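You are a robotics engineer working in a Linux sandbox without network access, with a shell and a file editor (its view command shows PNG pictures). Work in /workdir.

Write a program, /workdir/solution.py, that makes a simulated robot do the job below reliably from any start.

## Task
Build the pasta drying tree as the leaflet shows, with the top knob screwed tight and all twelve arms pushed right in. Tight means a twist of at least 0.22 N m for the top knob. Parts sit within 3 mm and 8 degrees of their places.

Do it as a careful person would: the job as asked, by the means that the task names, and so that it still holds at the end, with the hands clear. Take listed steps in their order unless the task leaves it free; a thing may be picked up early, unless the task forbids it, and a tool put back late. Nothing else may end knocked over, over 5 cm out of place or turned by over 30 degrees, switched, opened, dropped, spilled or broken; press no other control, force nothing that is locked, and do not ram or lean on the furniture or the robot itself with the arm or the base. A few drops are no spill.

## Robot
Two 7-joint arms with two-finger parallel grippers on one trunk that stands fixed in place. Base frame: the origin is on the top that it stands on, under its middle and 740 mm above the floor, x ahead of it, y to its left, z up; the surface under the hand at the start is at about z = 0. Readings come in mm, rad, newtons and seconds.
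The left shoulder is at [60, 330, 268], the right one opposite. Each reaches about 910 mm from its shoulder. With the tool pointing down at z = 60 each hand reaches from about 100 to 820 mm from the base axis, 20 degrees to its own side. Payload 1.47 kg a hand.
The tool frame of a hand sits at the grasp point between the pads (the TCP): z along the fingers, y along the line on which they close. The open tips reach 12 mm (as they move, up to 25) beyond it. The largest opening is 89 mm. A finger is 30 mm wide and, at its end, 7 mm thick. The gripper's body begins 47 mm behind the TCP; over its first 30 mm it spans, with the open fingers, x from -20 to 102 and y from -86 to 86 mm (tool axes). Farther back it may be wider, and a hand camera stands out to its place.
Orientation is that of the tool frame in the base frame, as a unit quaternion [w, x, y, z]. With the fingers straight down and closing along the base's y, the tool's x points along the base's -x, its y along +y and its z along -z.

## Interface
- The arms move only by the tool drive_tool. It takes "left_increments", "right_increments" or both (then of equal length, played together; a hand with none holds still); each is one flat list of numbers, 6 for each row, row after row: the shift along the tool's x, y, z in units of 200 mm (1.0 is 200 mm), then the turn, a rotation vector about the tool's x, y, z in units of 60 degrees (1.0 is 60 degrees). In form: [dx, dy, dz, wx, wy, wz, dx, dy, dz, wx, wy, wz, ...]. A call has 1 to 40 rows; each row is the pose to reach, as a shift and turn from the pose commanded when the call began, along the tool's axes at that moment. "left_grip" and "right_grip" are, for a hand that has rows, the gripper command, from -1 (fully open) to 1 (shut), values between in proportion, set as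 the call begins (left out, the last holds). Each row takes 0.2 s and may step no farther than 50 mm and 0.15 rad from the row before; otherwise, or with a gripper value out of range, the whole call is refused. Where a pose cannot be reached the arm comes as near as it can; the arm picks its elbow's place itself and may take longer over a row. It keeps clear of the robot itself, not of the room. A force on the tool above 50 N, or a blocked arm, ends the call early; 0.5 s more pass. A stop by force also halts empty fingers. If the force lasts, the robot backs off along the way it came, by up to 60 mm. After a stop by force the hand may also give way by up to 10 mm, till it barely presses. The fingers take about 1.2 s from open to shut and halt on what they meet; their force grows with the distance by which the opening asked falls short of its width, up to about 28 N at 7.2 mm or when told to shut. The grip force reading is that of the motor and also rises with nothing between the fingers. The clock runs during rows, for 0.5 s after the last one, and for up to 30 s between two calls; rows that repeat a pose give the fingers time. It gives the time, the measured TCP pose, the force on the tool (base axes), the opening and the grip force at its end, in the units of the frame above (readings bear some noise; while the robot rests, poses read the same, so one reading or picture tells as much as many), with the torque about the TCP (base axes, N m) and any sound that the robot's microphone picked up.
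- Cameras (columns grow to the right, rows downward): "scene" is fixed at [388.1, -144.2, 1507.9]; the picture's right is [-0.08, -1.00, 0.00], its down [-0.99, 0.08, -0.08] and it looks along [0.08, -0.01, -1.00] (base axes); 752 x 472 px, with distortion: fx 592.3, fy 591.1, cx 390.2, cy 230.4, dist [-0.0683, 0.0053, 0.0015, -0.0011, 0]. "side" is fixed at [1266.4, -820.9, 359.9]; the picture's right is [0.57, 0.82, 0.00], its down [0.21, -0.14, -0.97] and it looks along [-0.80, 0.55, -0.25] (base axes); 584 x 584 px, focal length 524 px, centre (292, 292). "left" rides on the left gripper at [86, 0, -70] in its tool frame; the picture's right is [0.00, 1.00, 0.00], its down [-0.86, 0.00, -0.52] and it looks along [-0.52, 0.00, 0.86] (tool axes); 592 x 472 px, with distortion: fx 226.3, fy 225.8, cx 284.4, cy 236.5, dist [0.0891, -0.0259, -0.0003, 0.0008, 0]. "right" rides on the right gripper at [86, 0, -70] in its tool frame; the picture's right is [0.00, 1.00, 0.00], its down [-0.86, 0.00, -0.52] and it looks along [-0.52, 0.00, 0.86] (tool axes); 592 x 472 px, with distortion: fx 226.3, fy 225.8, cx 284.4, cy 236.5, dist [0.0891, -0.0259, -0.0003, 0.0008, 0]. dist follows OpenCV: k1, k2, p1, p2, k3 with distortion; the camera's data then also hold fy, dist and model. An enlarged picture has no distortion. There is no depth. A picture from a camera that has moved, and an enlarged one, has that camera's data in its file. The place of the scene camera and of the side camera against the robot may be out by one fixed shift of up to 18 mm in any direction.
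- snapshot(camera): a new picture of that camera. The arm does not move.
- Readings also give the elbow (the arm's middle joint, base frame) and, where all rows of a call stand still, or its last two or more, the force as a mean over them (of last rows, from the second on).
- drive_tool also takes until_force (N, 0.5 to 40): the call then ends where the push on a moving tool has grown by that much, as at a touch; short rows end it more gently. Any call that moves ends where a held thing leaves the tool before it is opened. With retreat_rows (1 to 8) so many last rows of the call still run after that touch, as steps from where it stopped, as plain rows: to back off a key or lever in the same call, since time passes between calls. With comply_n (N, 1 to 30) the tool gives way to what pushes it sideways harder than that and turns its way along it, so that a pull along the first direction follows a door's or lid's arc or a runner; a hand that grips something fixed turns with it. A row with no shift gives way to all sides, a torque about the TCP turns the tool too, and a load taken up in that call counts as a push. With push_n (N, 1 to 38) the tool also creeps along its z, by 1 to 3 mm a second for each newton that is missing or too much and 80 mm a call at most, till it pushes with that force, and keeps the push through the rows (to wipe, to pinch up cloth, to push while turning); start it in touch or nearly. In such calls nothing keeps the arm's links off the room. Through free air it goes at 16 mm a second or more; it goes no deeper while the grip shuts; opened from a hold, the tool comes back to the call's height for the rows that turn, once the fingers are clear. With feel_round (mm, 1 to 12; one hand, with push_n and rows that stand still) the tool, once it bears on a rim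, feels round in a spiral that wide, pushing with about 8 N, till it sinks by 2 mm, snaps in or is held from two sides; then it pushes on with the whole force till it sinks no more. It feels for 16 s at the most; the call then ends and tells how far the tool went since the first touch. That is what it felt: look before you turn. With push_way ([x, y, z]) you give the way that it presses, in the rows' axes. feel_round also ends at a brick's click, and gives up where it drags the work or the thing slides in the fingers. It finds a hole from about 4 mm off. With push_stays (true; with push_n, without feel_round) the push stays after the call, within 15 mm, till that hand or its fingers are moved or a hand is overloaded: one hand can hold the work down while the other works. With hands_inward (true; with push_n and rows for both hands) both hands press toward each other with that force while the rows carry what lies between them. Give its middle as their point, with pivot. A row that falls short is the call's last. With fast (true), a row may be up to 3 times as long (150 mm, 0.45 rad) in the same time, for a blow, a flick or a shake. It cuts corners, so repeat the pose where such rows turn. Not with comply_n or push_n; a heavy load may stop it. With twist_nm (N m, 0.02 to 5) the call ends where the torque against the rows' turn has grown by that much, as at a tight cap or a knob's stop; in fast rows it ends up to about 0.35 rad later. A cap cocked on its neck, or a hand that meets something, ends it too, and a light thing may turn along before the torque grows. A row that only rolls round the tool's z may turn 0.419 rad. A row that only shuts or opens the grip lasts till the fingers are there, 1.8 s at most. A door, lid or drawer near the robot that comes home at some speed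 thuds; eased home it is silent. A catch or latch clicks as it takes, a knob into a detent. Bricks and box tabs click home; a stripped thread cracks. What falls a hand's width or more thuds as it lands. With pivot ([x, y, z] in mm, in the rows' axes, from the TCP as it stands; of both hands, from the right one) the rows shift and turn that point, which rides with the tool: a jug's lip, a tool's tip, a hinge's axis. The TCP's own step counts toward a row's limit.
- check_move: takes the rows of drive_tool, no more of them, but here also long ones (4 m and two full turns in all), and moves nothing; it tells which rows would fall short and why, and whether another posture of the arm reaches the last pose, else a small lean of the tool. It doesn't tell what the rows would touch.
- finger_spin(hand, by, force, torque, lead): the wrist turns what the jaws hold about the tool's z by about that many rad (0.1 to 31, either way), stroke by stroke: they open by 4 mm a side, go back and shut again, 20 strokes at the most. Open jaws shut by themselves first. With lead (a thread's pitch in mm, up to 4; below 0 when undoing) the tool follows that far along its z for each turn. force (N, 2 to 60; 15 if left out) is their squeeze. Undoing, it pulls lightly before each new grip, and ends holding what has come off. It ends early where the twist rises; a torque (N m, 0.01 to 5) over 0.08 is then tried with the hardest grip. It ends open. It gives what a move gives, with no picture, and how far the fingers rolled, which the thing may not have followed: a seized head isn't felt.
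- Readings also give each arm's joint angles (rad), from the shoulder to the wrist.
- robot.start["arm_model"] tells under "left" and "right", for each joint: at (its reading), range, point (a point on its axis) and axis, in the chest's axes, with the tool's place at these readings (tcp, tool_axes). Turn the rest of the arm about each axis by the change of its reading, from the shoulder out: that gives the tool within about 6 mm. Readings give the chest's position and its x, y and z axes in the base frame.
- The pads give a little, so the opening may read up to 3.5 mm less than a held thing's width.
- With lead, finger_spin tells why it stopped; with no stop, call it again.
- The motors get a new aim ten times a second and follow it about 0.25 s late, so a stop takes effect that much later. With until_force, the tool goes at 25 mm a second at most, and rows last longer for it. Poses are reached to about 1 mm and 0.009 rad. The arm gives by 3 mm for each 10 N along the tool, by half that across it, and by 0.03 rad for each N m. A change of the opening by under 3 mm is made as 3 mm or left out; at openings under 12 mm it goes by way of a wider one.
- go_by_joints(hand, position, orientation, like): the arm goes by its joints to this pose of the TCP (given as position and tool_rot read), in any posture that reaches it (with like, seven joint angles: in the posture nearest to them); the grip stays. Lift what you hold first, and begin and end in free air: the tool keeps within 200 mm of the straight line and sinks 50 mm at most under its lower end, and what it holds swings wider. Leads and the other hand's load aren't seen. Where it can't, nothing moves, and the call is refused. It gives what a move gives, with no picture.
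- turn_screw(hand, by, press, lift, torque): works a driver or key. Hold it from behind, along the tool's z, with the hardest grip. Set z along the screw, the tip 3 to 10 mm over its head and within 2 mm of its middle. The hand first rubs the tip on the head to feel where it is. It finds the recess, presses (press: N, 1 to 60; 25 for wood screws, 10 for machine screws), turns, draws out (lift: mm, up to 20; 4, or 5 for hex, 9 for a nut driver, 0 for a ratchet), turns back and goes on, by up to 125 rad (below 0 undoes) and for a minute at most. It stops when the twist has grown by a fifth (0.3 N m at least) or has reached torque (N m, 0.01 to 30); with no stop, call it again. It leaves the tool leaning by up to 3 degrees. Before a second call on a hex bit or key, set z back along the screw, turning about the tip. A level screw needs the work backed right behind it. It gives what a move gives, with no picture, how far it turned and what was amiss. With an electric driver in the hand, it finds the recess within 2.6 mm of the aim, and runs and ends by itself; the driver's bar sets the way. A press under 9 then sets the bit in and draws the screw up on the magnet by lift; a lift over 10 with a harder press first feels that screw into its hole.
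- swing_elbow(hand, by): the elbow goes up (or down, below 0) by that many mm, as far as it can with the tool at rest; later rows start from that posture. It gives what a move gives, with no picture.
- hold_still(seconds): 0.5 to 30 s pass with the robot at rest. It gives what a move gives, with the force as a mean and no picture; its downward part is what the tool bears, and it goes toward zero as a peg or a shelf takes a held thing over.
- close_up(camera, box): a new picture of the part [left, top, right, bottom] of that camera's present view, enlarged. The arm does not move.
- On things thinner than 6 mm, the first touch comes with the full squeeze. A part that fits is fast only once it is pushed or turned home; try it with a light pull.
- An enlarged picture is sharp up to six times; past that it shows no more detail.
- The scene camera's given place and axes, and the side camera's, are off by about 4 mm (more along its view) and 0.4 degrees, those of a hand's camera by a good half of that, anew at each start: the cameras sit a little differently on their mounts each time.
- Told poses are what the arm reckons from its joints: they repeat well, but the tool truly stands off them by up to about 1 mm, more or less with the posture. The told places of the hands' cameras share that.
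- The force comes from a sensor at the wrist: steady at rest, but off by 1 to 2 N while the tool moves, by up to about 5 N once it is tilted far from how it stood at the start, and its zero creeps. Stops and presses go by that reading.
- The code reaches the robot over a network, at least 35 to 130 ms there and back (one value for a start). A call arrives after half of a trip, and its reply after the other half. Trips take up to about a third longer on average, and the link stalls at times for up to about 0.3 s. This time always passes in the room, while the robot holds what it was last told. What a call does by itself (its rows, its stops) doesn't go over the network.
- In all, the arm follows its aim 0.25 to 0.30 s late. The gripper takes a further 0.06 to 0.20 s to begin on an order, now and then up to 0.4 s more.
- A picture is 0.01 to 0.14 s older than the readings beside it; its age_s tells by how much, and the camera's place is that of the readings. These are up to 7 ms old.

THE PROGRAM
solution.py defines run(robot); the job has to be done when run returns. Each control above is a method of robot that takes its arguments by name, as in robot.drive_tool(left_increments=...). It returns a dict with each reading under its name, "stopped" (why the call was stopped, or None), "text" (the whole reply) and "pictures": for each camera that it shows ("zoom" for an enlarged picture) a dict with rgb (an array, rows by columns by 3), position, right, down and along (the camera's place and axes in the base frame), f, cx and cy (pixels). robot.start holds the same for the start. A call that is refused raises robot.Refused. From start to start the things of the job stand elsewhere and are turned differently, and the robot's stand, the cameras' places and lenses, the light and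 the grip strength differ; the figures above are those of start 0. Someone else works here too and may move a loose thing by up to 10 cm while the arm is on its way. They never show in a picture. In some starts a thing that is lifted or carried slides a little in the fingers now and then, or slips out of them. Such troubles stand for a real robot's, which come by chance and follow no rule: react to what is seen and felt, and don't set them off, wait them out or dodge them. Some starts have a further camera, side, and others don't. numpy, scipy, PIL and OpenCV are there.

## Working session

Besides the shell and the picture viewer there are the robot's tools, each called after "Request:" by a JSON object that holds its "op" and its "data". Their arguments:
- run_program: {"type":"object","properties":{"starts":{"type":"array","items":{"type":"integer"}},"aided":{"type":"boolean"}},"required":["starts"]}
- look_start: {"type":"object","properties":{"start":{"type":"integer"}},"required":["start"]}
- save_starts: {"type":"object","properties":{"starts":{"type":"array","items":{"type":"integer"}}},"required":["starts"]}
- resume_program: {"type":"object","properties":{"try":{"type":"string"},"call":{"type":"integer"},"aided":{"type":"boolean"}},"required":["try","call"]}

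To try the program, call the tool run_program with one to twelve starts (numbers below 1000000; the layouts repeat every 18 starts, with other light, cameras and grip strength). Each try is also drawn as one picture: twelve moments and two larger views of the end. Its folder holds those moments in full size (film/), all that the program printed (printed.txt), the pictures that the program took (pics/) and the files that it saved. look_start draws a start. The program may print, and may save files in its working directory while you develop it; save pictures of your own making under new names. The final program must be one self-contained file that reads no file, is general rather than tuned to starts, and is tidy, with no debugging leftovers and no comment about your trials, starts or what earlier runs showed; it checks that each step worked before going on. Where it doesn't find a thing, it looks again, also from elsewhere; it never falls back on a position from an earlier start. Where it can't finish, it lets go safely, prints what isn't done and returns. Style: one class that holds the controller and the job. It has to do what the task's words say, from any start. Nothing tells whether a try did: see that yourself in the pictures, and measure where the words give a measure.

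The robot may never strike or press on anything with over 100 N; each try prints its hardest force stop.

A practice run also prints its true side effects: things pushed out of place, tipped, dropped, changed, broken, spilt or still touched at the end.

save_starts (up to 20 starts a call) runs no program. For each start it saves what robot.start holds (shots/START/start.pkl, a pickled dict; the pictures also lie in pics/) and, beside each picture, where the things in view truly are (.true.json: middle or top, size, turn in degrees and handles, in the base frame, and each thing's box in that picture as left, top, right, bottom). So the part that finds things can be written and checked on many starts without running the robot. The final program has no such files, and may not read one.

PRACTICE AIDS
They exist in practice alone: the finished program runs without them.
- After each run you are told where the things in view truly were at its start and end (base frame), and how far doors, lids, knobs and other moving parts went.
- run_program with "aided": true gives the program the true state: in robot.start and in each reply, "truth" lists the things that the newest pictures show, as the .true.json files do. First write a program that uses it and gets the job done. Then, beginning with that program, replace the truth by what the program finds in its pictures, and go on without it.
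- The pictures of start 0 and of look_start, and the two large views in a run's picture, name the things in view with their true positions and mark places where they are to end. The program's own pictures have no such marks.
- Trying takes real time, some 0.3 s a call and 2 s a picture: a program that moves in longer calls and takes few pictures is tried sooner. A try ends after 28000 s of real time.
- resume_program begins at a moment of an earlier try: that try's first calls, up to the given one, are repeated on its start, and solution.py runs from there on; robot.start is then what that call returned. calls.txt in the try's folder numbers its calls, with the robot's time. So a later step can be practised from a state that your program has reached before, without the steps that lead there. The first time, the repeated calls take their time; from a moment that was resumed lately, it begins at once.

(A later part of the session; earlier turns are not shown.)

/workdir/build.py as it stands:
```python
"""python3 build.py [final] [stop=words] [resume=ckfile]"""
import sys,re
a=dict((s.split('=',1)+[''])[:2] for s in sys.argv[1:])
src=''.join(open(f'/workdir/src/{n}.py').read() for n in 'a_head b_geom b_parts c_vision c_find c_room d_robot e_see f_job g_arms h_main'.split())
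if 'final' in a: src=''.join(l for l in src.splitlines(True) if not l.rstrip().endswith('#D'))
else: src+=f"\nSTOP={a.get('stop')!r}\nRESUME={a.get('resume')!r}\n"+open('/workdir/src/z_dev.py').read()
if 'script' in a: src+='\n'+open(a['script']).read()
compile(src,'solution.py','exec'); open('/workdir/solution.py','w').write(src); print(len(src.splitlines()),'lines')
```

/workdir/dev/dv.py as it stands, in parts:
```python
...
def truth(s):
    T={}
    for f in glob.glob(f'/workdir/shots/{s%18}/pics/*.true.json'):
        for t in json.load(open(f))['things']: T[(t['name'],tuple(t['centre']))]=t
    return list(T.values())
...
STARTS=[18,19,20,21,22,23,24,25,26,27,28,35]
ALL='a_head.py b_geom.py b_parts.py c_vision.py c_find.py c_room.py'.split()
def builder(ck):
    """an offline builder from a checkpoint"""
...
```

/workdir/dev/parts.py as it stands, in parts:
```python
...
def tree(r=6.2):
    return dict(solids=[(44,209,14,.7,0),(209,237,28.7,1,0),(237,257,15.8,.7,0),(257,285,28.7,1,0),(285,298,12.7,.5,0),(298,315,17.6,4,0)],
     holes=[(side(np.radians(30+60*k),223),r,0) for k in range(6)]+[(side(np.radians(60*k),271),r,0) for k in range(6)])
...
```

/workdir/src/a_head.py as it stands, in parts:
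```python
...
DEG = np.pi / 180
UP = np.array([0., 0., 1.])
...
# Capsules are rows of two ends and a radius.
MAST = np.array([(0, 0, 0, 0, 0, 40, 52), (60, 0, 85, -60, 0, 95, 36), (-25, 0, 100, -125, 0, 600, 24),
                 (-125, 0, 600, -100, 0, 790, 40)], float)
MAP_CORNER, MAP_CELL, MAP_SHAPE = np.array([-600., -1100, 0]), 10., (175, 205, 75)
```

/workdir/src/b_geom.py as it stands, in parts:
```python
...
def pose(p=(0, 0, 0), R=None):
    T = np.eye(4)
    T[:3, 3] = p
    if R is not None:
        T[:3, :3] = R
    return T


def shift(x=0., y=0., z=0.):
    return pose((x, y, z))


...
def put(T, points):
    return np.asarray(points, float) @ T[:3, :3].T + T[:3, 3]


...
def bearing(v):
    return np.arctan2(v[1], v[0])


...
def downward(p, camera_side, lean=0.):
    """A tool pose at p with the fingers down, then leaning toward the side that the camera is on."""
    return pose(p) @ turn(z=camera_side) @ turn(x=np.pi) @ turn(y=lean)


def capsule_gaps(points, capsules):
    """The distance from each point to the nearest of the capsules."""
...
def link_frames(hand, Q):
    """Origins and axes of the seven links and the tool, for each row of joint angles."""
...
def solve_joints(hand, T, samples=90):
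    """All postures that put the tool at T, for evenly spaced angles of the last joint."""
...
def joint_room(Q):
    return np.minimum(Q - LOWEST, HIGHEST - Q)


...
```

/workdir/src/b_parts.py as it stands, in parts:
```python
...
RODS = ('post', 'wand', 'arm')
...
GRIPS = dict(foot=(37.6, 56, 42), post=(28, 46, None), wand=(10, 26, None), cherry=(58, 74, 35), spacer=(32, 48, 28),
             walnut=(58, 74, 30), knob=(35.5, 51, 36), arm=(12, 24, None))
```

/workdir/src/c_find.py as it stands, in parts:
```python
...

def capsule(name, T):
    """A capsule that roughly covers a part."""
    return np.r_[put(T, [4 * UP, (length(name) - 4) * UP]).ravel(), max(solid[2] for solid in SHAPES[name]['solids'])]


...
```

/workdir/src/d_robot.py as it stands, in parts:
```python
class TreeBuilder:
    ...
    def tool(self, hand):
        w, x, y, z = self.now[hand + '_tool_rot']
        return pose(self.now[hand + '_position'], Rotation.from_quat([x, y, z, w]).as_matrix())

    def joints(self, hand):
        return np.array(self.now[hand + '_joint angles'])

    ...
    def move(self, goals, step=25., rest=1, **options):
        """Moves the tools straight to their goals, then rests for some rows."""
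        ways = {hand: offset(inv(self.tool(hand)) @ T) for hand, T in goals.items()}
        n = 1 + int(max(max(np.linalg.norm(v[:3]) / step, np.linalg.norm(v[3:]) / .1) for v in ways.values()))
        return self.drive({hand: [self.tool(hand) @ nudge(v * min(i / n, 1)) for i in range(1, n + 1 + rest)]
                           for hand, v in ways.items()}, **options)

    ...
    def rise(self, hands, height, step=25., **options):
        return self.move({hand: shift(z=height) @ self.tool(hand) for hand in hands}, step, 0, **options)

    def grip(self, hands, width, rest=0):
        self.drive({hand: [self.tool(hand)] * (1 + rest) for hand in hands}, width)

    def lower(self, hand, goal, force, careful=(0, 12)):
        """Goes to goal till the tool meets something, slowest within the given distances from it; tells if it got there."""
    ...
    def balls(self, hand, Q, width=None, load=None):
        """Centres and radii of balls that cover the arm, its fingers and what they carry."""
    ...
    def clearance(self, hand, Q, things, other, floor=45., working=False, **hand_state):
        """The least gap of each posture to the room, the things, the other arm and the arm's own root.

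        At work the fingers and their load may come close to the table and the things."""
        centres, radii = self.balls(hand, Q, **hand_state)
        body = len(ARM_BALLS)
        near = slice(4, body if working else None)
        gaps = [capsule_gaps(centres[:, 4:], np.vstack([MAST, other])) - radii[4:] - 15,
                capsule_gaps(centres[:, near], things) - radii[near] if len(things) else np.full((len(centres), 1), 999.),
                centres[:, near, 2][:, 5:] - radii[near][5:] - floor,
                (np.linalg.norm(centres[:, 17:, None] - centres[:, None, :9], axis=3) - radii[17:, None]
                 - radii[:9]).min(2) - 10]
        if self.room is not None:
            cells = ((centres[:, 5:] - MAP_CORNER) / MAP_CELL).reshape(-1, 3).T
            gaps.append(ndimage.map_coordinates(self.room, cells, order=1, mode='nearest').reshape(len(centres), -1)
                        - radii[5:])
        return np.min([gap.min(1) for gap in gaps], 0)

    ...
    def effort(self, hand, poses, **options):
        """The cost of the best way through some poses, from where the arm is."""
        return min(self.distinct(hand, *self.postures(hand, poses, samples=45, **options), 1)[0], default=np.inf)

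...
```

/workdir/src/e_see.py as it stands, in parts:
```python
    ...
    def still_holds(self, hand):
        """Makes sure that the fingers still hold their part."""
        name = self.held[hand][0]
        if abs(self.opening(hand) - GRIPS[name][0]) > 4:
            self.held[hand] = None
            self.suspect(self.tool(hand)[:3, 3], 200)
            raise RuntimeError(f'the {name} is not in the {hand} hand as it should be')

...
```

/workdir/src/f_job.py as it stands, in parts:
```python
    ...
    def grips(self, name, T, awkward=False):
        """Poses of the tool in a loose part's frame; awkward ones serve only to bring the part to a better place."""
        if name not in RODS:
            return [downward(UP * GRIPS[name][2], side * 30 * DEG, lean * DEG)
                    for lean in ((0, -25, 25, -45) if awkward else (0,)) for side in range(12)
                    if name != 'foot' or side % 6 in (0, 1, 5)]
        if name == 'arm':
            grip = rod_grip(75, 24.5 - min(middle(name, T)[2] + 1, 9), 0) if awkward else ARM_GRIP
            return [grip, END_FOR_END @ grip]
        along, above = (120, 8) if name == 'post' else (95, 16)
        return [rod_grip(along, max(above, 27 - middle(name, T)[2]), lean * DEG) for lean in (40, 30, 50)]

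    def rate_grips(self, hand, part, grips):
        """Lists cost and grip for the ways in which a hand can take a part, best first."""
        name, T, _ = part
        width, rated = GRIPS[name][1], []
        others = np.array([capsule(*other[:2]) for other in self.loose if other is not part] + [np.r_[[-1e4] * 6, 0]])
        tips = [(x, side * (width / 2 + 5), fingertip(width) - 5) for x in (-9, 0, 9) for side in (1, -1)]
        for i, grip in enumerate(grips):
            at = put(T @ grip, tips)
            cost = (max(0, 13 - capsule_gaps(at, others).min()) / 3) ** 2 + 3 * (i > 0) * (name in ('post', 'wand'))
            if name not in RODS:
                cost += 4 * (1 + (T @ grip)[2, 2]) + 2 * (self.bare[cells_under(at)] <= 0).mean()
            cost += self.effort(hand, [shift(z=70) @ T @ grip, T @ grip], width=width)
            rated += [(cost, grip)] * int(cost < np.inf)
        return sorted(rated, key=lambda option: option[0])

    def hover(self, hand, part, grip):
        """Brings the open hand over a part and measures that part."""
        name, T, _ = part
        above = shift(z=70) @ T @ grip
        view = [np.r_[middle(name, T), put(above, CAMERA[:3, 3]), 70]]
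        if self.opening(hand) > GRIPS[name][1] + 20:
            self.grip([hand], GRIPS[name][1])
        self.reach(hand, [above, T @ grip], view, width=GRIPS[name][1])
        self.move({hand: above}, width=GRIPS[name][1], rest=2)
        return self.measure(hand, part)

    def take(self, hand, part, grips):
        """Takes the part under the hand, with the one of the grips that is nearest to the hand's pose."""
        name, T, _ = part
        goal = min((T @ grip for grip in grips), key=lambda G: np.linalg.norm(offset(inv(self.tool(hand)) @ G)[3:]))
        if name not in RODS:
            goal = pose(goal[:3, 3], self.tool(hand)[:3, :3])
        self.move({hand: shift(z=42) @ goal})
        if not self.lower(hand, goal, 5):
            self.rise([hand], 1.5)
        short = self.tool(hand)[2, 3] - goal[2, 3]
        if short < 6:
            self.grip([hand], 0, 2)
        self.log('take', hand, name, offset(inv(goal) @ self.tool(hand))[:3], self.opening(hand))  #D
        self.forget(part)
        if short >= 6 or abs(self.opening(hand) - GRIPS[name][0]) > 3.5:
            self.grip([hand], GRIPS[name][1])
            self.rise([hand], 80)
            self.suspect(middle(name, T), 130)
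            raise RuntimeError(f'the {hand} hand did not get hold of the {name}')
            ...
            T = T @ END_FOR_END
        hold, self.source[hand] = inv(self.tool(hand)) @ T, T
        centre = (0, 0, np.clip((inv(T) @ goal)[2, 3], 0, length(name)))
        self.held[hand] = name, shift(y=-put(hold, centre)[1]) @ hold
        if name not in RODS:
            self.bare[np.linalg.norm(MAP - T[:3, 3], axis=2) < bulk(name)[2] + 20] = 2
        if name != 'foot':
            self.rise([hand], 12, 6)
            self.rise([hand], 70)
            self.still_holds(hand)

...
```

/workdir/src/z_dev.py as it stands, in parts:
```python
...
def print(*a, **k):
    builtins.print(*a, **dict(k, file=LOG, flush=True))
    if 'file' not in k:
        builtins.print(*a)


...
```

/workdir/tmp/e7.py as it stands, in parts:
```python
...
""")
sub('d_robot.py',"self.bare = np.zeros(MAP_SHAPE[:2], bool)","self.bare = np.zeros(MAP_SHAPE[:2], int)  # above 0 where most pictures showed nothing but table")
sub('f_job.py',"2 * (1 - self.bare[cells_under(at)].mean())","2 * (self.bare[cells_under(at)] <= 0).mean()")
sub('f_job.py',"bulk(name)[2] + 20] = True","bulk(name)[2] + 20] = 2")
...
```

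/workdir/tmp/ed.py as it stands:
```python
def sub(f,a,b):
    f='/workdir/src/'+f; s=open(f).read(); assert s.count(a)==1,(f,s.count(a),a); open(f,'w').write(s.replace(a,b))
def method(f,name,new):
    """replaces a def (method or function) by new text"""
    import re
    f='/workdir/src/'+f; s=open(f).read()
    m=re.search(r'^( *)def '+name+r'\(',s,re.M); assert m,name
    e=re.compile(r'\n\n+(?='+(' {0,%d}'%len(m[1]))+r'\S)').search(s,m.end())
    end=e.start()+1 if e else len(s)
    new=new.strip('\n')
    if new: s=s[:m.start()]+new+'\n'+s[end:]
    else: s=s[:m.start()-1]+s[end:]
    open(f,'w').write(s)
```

View /workdir/tmp/r.png

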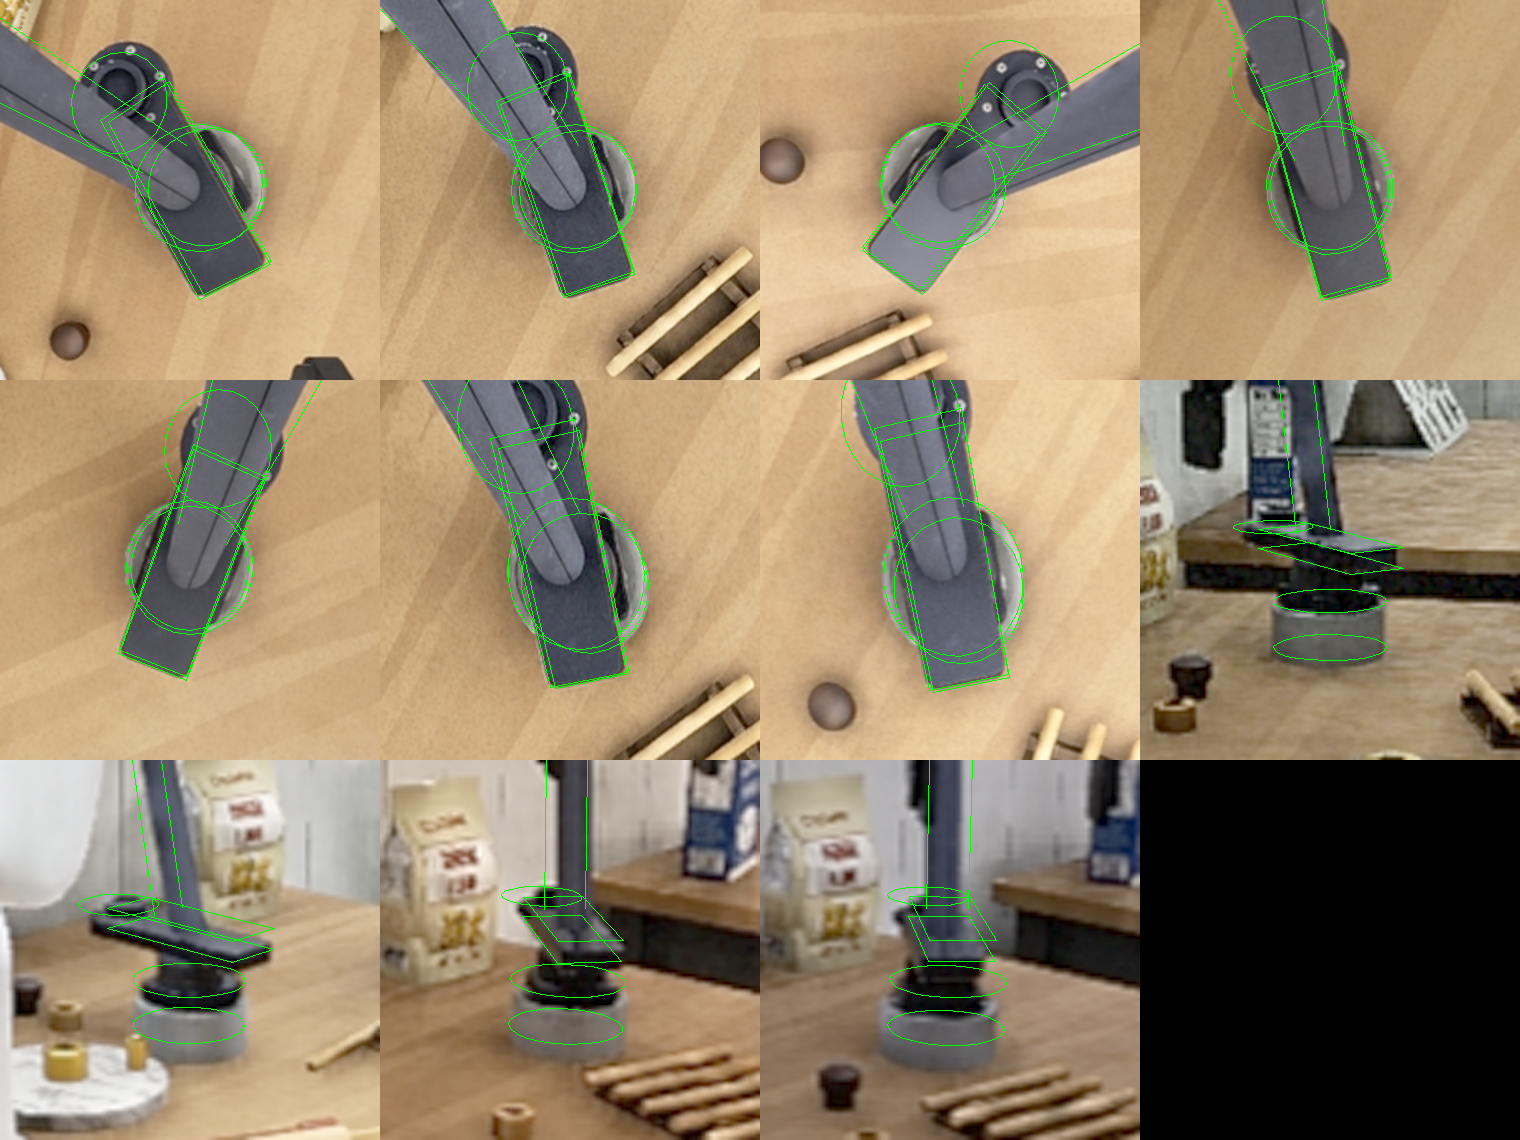

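```bash
cd /workdir; cat > tmp/e.py <<'EOF'
import sys; sys.path.insert(0,'/workdir/tmp')
from ed import *
sub('a_head.py','''MAST = np.array([(0, 0, 0, 0, 0, 40, 52), (60, 0, 85, -60, 0, 95, 36), (-25, 0, 100, -125, 0, 600, 24),
                 (-125, 0, 600, -100, 0, 790, 40)], float)''','''MAST = np.array([(0, 0, 0, 0, 0, 36, 51), (0, 0, 40, 0, 0, 70, 43), (66, 16, 87, -66, 16, 87, 15), (66, -16, 87, -66, -16, 87, 15),
                 (-82, 0, 90, -82, 0, 94, 38), (-8, 0, 100, -125, 0, 600, 23), (-125, 0, 600, -100, 0, 790, 40)], float)''')
sub('d_robot.py','''        gaps = [capsule_gaps(centres[:, 4:], np.vstack([MAST, other])) - radii[4:] - 15,''','''        gaps = [capsule_gaps(centres[:, 4:], other) - radii[4:] - 15,
                capsule_gaps(centres[:, 4:], MAST) - radii[4:] - (0 if working else 8),''')
sub('f_job.py','''            return [downward(UP * GRIPS[name][2], side * 30 * DEG, lean * DEG)
                    for lean in ((0, -25, 25, -45) if awkward else (0,)) for side in range(12)
                    if name != 'foot' or side % 6 in (0, 1, 5)]''','''            return [downward(UP * (GRIPS[name][2] - 12 + 7 * np.sin(lean)), side * 30 * DEG, lean) @ shift(z=-12)
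                    for lean in np.array((0, 25, 45) if awkward else (0,)) * DEG for side in range(12)
                    if name != 'foot' or side % 6 in (0, 1, 5)]''')
sub('f_job.py','''            goal = pose(goal[:3, 3], self.tool(hand)[:3, :3])''','''            goal = pose(put(goal, 12 * UP), self.tool(hand)[:3, :3]) @ shift(z=-12)''')
EOF
python3 tmp/e.py
cat > tmp/t14.py <<'EOF'
import sys,os; sys.path.insert(0,'/workdir/dev')
from dv import *
b,G=builder('/workdir/runs/017_start40/ck0259.pkl'); b.loose=[]
print(b.tree[:3,3],b.joints('left'),b.joints('right'))
for name,xy in (('knob',(119,27)),('spacer',(123,-28)),('spacer',(48,-64)),('spacer',(66,-93)),('spacer',(99,2)),('spacer',(149,29)),('spacer',(-118,-41)),('knob',(62,-171)),('foot',(11,-164)),('foot',(57,-164))):
    part=(name,G.shift(*xy),1)
    for aw in (False,True):
        for h in G.HANDS:
            t=time.time(); R=b.rate_grips(h,part,b.grips(name,part[1],aw))
            print(name,xy,aw,h,len(R),[(round(float(c),1),round(np.degrees(G.bearing(g[:3,0]))),round(np.degrees(np.arccos(min(1,-g[2,2]))))) for c,g in R[:4]],round(time.time()-t,1))
EOF
python3 tmp/t14.py
```

```text
[ 348.59 -278.73    0.  ] [-0.34 -0.14  0.45  1.41  0.06  1.85  2.21] [-0.52 -0.71  0.44  2.18  0.29  1.62  1.81]
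knob (119, 27) False left 0 [] 0.1
knob (119, 27) False right 0 [] 0.1
knob (119, 27) True left 7 [(4.7, -150, 25), (5.1, 180, 25), (5.2, -180, 45), (5.6, -150, 45)] 0.2
knob (119, 27) True right 7 [(4.6, 180, 25), (4.7, -180, 45), (5.0, -150, 25), (6.1, -150, 45)] 0.1
spacer (123, -28) False left 0 [] 0.1
spacer (123, -28) False right 0 [] 0.1
spacer (123, -28) True left 8 [(5.3, -180, 45), (5.9, -150, 25), (6.0, 150, 45), (6.0, 180, 25)] 0.2
spacer (123, -28) True right 8 [(4.8, -180, 45), (5.1, 150, 45), (5.1, 150, 25), (5.5, 180, 25)] 0.2
spacer (48, -64) False left 0 [] 0.0
spacer (48, -64) False right 0 [] 0.0
spacer (48, -64) True left 0 [] 0.1
spacer (48, -64) True right 0 [] 0.1
spacer (66, -93) False left 5 [(3.3, -60, 0), (3.9, -30, 0), (4.0, 60, 0), (4.3, -90, 0)] 0.1
spacer (66, -93) False right 5 [(5.4, 60, 0), (5.7, -60, 0), (5.7, -120, 0), (6.0, -90, 0)] 0.1
spacer (66, -93) True left 10 [(3.3, -60, 0), (3.9, -30, 0), (4.0, 60, 0), (4.3, -90, 0)] 0.2
spacer (66, -93) True right 10 [(4.0, 150, 25), (5.4, 60, 0), (5.5, 150, 45), (5.7, -60, 0)] 0.2
spacer (99, 2) False left 0 [] 0.0
spacer (99, 2) False right 0 [] 0.1
spacer (99, 2) True left 0 [] 0.1
spacer (99, 2) True right 0 [] 0.1
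spacer (149, 29) False left 8 [(3.1, -30, 0), (3.2, 60, 0), (3.9, 30, 0), (4.2, 150, 0)] 0.1
spacer (149, 29) False right 8 [(1.9, -30, 0), (2.6, 60, 0), (3.1, 30, 0), (3.3, 0, 0)] 0.1
spacer (149, 29) True left 21 [(3.1, -30, 0), (3.2, 60, 0), (3.9, 30, 0), (4.0, -120, 25)] 0.2
spacer (149, 29) True right 21 [(1.9, -30, 0), (2.6, 60, 0), (3.1, 30, 0), (3.3, 0, 0)] 0.2
spacer (-118, -41) False left 0 [] 0.0
spacer (-118, -41) False right 0 [] 0.0
spacer (-118, -41) True left 0 [] 0.1
spacer (-118, -41) True right 0 [] 0.1
knob (62, -171) False left 9 [(1.5, 30, 0), (1.6, -30, 0), (1.8, 60, 0), (2.4, 0, 0)] 0.1
knob (62, -171) False right 10 [(8.0, -150, 0), (8.0, 150, 0), (8.2, 120, 0), (8.3, 90, 0)] 0.1
knob (62, -171) True left 24 [(1.5, 30, 0), (1.6, -30, 0), (1.8, 60, 0), (2.0, -30, 25)] 0.2
knob (62, -171) True right 24 [(4.4, -30, 25), (4.7, 180, 25), (4.9, -180, 45), (5.3, -150, 45)] 0.1
foot (11, -164) False left 6 [(1.1, 0, 0), (1.1, 30, 0), (1.3, -30, 0), (2.2, -150, 0)] 0.0
foot (11, -164) False right 6 [(8.3, -30, 0), (8.7, 0, 0), (8.8, 30, 0), (9.4, -150, 0)] 0.0
foot (11, -164) True left 13 [(1.1, 0, 0), (1.1, 30, 0), (1.3, -30, 0), (1.9, 0, 25)] 0.1
foot (11, -164) True right 13 [(4.1, -30, 25), (4.4, 180, 25), (4.9, -150, 45), (5.3, -180, 45)] 0.1
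foot (57, -164) False left 6 [(1.1, 30, 0), (1.2, -30, 0), (1.6, 0, 0), (2.2, -150, 0)] 0.0
foot (57, -164) False right 6 [(7.4, 150, 0), (7.5, 180, 0), (7.9, -150, 0), (9.0, -30, 0)] 0.0
foot (57, -164) True left 17 [(1.1, 30, 0), (1.2, -30, 0), (1.6, 0, 0), (2.0, 0, 25)] 0.1
foot (57, -164) True right 16 [(4.0, 180, 25), (4.7, -180, 45), (5.0, -150, 25), (5.0, 0, 25)] 0.1
```

```bash
cd /workdir; cat > tmp/e.py <<'EOF'
import sys; sys.path.insert(0,'/workdir/tmp')
from ed import *
sub('f_job.py','''            cost += self.effort(hand, [shift(z=70) @ T @ grip, T @ grip], width=width)''','''            cost += self.effort(hand, [short_of(name, T @ grip, 70), T @ grip], width=width)''')
sub('f_job.py','''        above = shift(z=70) @ T @ grip
''','''        above = short_of(name, T @ grip, 70)
''')
sub('f_job.py','''        self.move({hand: shift(z=42) @ goal})
        if not self.lower(hand, goal, 5):
            self.rise([hand], 1.5)
        short = self.tool(hand)[2, 3] - goal[2, 3]
''','''        self.move({hand: short_of(name, goal, 42)})
        if not self.lower(hand, goal, 5):
            self.rise([hand], 1.5)
        short = np.linalg.norm((self.tool(hand) - goal)[:3, 3])
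''')
sub('f_job.py','''            self.grip([hand], GRIPS[name][1])
            self.rise([hand], 80)
''','''            self.grip([hand], GRIPS[name][1])
            self.move({hand: short_of(name, goal, 80)})
''')
sub('f_job.py','''            self.rise([hand], 70)
            self.still_holds(hand)''','''            self.move({hand: short_of(name, self.tool(hand), 70)}, rest=0)
            self.still_holds(hand)''')
sub('c_find.py','''def capsule(name, T):''','''def short_of(name, T, distance):
    """The tool's pose on its way to take a part at T: rods are neared from above, other parts along the fingers."""
    return shift(z=distance) @ T if name in RODS else T @ shift(z=-distance)


def capsule(name, T):''')
EOF
python3 tmp/e.py; python3 tmp/t14.py | grep True
```

```text
knob (119, 27) True left 8 [(3.8, -120, 25), (4.5, -180, 45), (4.7, -150, 25), (5.0, -150, 45)] 0.2
knob (119, 27) True right 8 [(4.1, -180, 45), (4.6, 180, 25), (4.6, 150, 25), (4.7, 150, 45)] 0.2
spacer (123, -28) True left 9 [(4.1, -150, 25), (4.6, -150, 45), (5.2, -180, 45), (5.6, 120, 25)] 0.2
spacer (123, -28) True right 8 [(3.7, 120, 25), (4.1, -150, 25), (4.6, -180, 45), (4.8, -150, 45)] 0.2
spacer (48, -64) True left 1 [(8.6, 150, 45)] 0.1
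spacer (48, -64) True right 1 [(7.8, 150, 45)] 0.1
spacer (66, -93) True left 10 [(3.3, -60, 0), (3.9, -30, 0), (3.9, 150, 25), (4.0, 60, 0)] 0.2
spacer (66, -93) True right 10 [(3.3, 150, 25), (5.4, 60, 0), (5.7, -60, 0), (5.7, -120, 0)] 0.2
spacer (99, 2) True left 8 [(4.9, -150, 45), (5.2, -180, 45), (5.7, -150, 25), (6.2, 180, 25)] 0.1
spacer (99, 2) True right 7 [(4.8, -180, 45), (5.1, -150, 45), (5.8, 180, 25), (6.0, -150, 25)] 0.1
spacer (149, 29) True left 20 [(3.1, -30, 0), (3.2, 60, 0), (3.9, 30, 0), (4.0, -120, 25)] 0.2
spacer (149, 29) True right 20 [(1.9, -30, 0), (2.6, 60, 0), (3.1, 30, 0), (3.3, 0, 0)] 0.2
spacer (-118, -41) True left 0 [] 0.1
spacer (-118, -41) True right 0 [] 0.1
knob (62, -171) True left 18 [(1.5, 30, 0), (1.6, -30, 0), (1.8, 60, 0), (2.4, 0, 0)] 0.1
knob (62, -171) True right 22 [(3.5, -150, 25), (4.3, -120, 25), (4.7, -150, 45), (4.8, -30, 25)] 0.1
foot (11, -164) True left 13 [(1.1, 0, 0), (1.1, 30, 0), (1.3, -30, 0), (2.0, 0, 25)] 0.1
foot (11, -164) True right 13 [(3.4, -150, 25), (4.2, 180, 25), (4.7, -30, 25), (5.0, -180, 45)] 0.1
foot (57, -164) True left 13 [(1.1, 30, 0), (1.2, -30, 0), (1.6, 0, 0), (2.1, 0, 25)] 0.1
foot (57, -164) True right 15 [(3.5, -150, 25), (4.8, -180, 45), (4.9, -150, 45), (5.8, -30, 25)] 0.1
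```

```bash
cd /workdir; cat > tmp/t17.py <<'EOF'
import sys,os; sys.path.insert(0,'/workdir/dev')
from dv import *
b,G=builder('/workdir/runs/017_start40/ck0259.pkl'); b.loose=[]; b.tree=None; b.room=None
for s in (2,9): print([(t['name'][:9],np.round(t['centre']).tolist()) for t in truth(s)])
for name,xy in (('spacer',(-118,-41)),('spacer',(48,-64))):
  T=G.shift(*xy)
  for lean in (25,45,55):
    for side in range(24):
      g=G.downward(G.UP*(28-12+7*np.sin(lean*G.DEG)),side*15*G.DEG,lean*G.DEG)@G.shift(z=-12)
      for h in G.HANDS:
        Q=G.solve_joints(h,T@g); Q=Q[(G.link_frames(h,Q)[0][:,3,2]>300)&(G.joint_room(Q).min(1)>.12)&(Q[:,3]>.65)]
        if not len(Q): continue
        c,r=b.balls(h,Q,width=48); m=G.capsule_gaps(c[:,4:],G.MAST)-r[4:]; i=np.argmax(m.min(1))
        if m[i].min()>-3: print(name,xy,lean,side*15,h,len(Q),m[i].min().round(1),np.argmin(m[i])+4,b.effort(h,[T@g@G.shift(z=-70),T@g],width=48))
EOF
python3 tmp/t17.py; ls shots/2/pics
```

```text
[('marble fo', [11.0, -164.0, 22.0]), ('beech pos', [266.0, -191.0, 30.0]), ('noodle wa', [211.0, -185.0, 21.0]), ('beech spa', [-118.0, -41.0, 10.0]), ('cherry hu', [252.0, -416.0, 14.0]), ('drying ar', [311.0, -676.0, 6.0]), ('drying ar', [270.0, -566.0, 22.0]), ('drying ar', [235.0, -555.0, 22.0]), ('drying ar', [201.0, -544.0, 22.0]), ('drying ar', [166.0, -533.0, 22.0]), ('drying ar', [84.0, -493.0, 10.0]), ('walnut hu', [47.0, -593.0, 14.0]), ('drying ar', [316.0, 135.0, 22.0]), ('drying ar', [280.0, 139.0, 22.0]), ('drying ar', [243.0, 144.0, 22.0]), ('drying ar', [208.0, 148.0, 22.0])]
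[('marble fo', [57.0, -164.0, 22.0]), ('beech pos', [344.0, -23.0, 30.0]), ('noodle wa', [290.0, -34.0, 21.0]), ('beech spa', [194.0, 60.0, 10.0]), ('cherry hu', [204.0, -85.0, 14.0]), ('drying ar', [407.0, -488.0, 22.0]), ('drying ar', [373.0, -477.0, 22.0]), ('drying ar', [337.0, -466.0, 22.0]), ('drying ar', [303.0, -456.0, 22.0]), ('drying ar', [269.0, -445.0, 22.0]), ('drying ar', [171.0, -408.0, 6.0]), ('walnut hu', [279.0, -244.0, 14.0]), ('drying ar', [438.0, 228.0, 6.0]), ('drying ar', [360.0, 215.0, 22.0]), ('drying ar', [323.0, 215.0, 22.0]), ('drying ar', [287.0, 215.0, 22.0])]
spacer (-118, -41) 25 0 left 69 -2.2 26 inf
spacer (-118, -41) 25 0 right 72 -2.2 26 inf
spacer (-118, -41) 25 105 left 64 0.1 30 inf
spacer (-118, -41) 25 105 right 176 0.1 30 inf
spacer (-118, -41) 45 0 left 42 13.3 26 3.8818713775014673
spacer (-118, -41) 45 0 right 49 13.3 26 3.575048199949874
spacer (-118, -41) 45 15 left 21 13.1 26 4.146253194313048
spacer (-118, -41) 45 15 right 62 13.1 26 3.483508382573603
spacer (-118, -41) 45 30 left 22 13.0 26 4.39555648500103
spacer (-118, -41) 45 30 right 73 13.0 26 3.4357929664504465
spacer (-118, -41) 45 45 left 26 13.0 26 4.8998327407273985
spacer (-118, -41) 45 45 right 87 13.0 26 3.623672963504995
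spacer (-118, -41) 45 60 left 28 13.0 26 5.199084500900604
spacer (-118, -41) 45 60 right 114 13.0 26 4.537825325800391
spacer (-118, -41) 45 75 left 28 13.1 26 7.894460846445096
spacer (-118, -41) 45 75 right 159 13.1 26 5.872061806611816
spacer (-118, -41) 45 90 left 26 13.2 26 inf
spacer (-118, -41) 45 90 right 129 13.2 26 7.072899231672555
spacer (-118, -41) 45 105 left 28 12.8 29 inf
spacer (-118, -41) 45 105 right 84 12.8 29 10.416599514005792
spacer (-118, -41) 45 120 left 35 4.4 29 inf
spacer (-118, -41) 45 120 right 76 4.4 29 inf
spacer (-118, -41) 45 330 left 64 0.4 32 inf
spacer (-118, -41) 45 330 right 42 0.4 32 inf
spacer (-118, -41) 45 345 left 52 8.6 32 4.524007967285618
spacer (-118, -41) 45 345 right 48 8.6 32 4.583392379573956
spacer (-118, -41) 55 0 left 24 22.3 32 3.37147874355467
spacer (-118, -41) 55 0 right 36 22.3 32 3.0225172832621006
spacer (-118, -41) 55 15 left 19 27.2 26 3.817570139549095
spacer (-118, -41) 55 15 right 44 27.2 26 2.7694105096882304
spacer (-118, -41) 55 30 left 19 28.6 26 4.155188568939509
spacer (-118, -41) 55 30 right 54 28.6 26 2.566559064609227
spacer (-118, -41) 55 45 left 23 29.3 26 5.2592747474901556
spacer (-118, -41) 55 45 right 71 29.3 26 2.438846127049311
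spacer (-118, -41) 55 60 left 22 29.0 26 inf
spacer (-118, -41) 55 60 right 99 29.0 26 2.951925001353656
spacer (-118, -41) 55 75 left 22 28.0 26 inf
spacer (-118, -41) 55 75 right 156 28.0 26 4.8095347446108185
spacer (-118, -41) 55 90 left 22 25.9 28 inf
spacer (-118, -41) 55 90 right 109 25.9 28 6.414552287266262
spacer (-118, -41) 55 105 left 22 18.1 29 inf
spacer (-118, -41) 55 105 right 48 18.1 29 inf
spacer (-118, -41) 55 120 left 28 9.6 29 inf
spacer (-118, -41) 55 315 left 66 -1.6 32 inf
spacer (-118, -41) 55 315 right 27 -1.6 32 inf
spacer (-118, -41) 55 330 left 50 5.6 32 inf
spacer (-118, -41) 55 330 right 26 5.6 32 inf
spacer (-118, -41) 55 345 left 42 13.9 32 3.9210006579338827
spacer (-118, -41) 55 345 right 27 13.9 32 4.077216322860254
spacer (48, -64) 25 90 left 66 2.8 31 inf
spacer (48, -64) 25 90 right 77 2.8 31 inf
spacer (48, -64) 25 105 left 67 9.8 31 7.00360568510871
spacer (48, -64) 25 105 right 68 9.8 31 8.401738554302543
spacer (48, -64) 25 120 left 67 3.9 26 inf
spacer (48, -64) 25 120 right 89 3.9 26 inf
spacer (48, -64) 25 135 left 68 1.5 26 inf
spacer (48, -64) 25 135 right 55 1.5 26 inf
spacer (48, -64) 25 150 left 73 1.5 30 inf
spacer (48, -64) 25 150 right 65 1.5 30 inf
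spacer (48, -64) 45 75 left 32 -2.4 31 inf
spacer (48, -64) 45 75 right 28 -2.4 31 inf
spacer (48, -64) 45 90 left 30 4.4 31 inf
spacer (48, -64) 45 105 left 30 11.5 31 inf
spacer (48, -64) 45 120 left 30 18.5 31 inf
spacer (48, -64) 45 120 right 66 18.5 31 inf
spacer (48, -64) 45 135 left 36 17.9 28 5.620255403013301
spacer (48, -64) 45 135 right 89 17.9 28 6.817814440243623
spacer (48, -64) 45 150 left 45 10.9 28 6.440499681727833
spacer (48, -64) 45 150 right 88 10.9 28 5.611578855593152
spacer (48, -64) 45 165 left 56 3.8 28 inf
spacer (48, -64) 45 165 right 93 3.8 28 inf
spacer (48, -64) 45 180 left 63 -3.0 28 inf
spacer (48, -64) 45 180 right 77 -3.0 28 inf
spacer (48, -64) 55 75 left 26 -1.9 31 inf
spacer (48, -64) 55 75 right 42 -1.9 31 inf
spacer (48, -64) 55 90 left 26 5.0 31 inf
spacer (48, -64) 55 105 left 25 12.2 31 inf
spacer (48, -64) 55 105 right 12 12.2 31 inf
spacer (48, -64) 55 120 left 24 19.1 31 inf
spacer (48, -64) 55 120 right 80 19.1 31 10.159115378562875
spacer (48, -64) 55 135 left 26 18.6 28 5.987882430100894
spacer (48, -64) 55 135 right 80 18.6 28 5.775191533059896
spacer (48, -64) 55 150 left 34 11.6 28 6.68093802304269
spacer (48, -64) 55 150 right 95 11.6 28 5.9483932534024815
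spacer (48, -64) 55 165 left 42 4.4 28 inf
spacer (48, -64) 55 165 right 75 4.4 28 inf
spacer (48, -64) 55 180 left 51 -2.4 28 inf
spacer (48, -64) 55 180 right 65 -2.4 28 inf
000_left.json
000_left.png
000_left.true.json
000_right.json
000_right.png
000_right.true.json
000_scene.json
000_scene.png
000_scene.true.json
000_side.json
000_side.png
000_side.true.json
```

```bash
cd /workdir; python3 build.py; python3 -c "import ast;ast.parse(open('solution.py').read())"; python3 -m pyflakes solution.py 2>/dev/null | head; df -h . | tail -1; du -sh runs
```

```text
1969 lines
/dev/vda        252G  4.8G   77G   6% /
3.2G	runs
```

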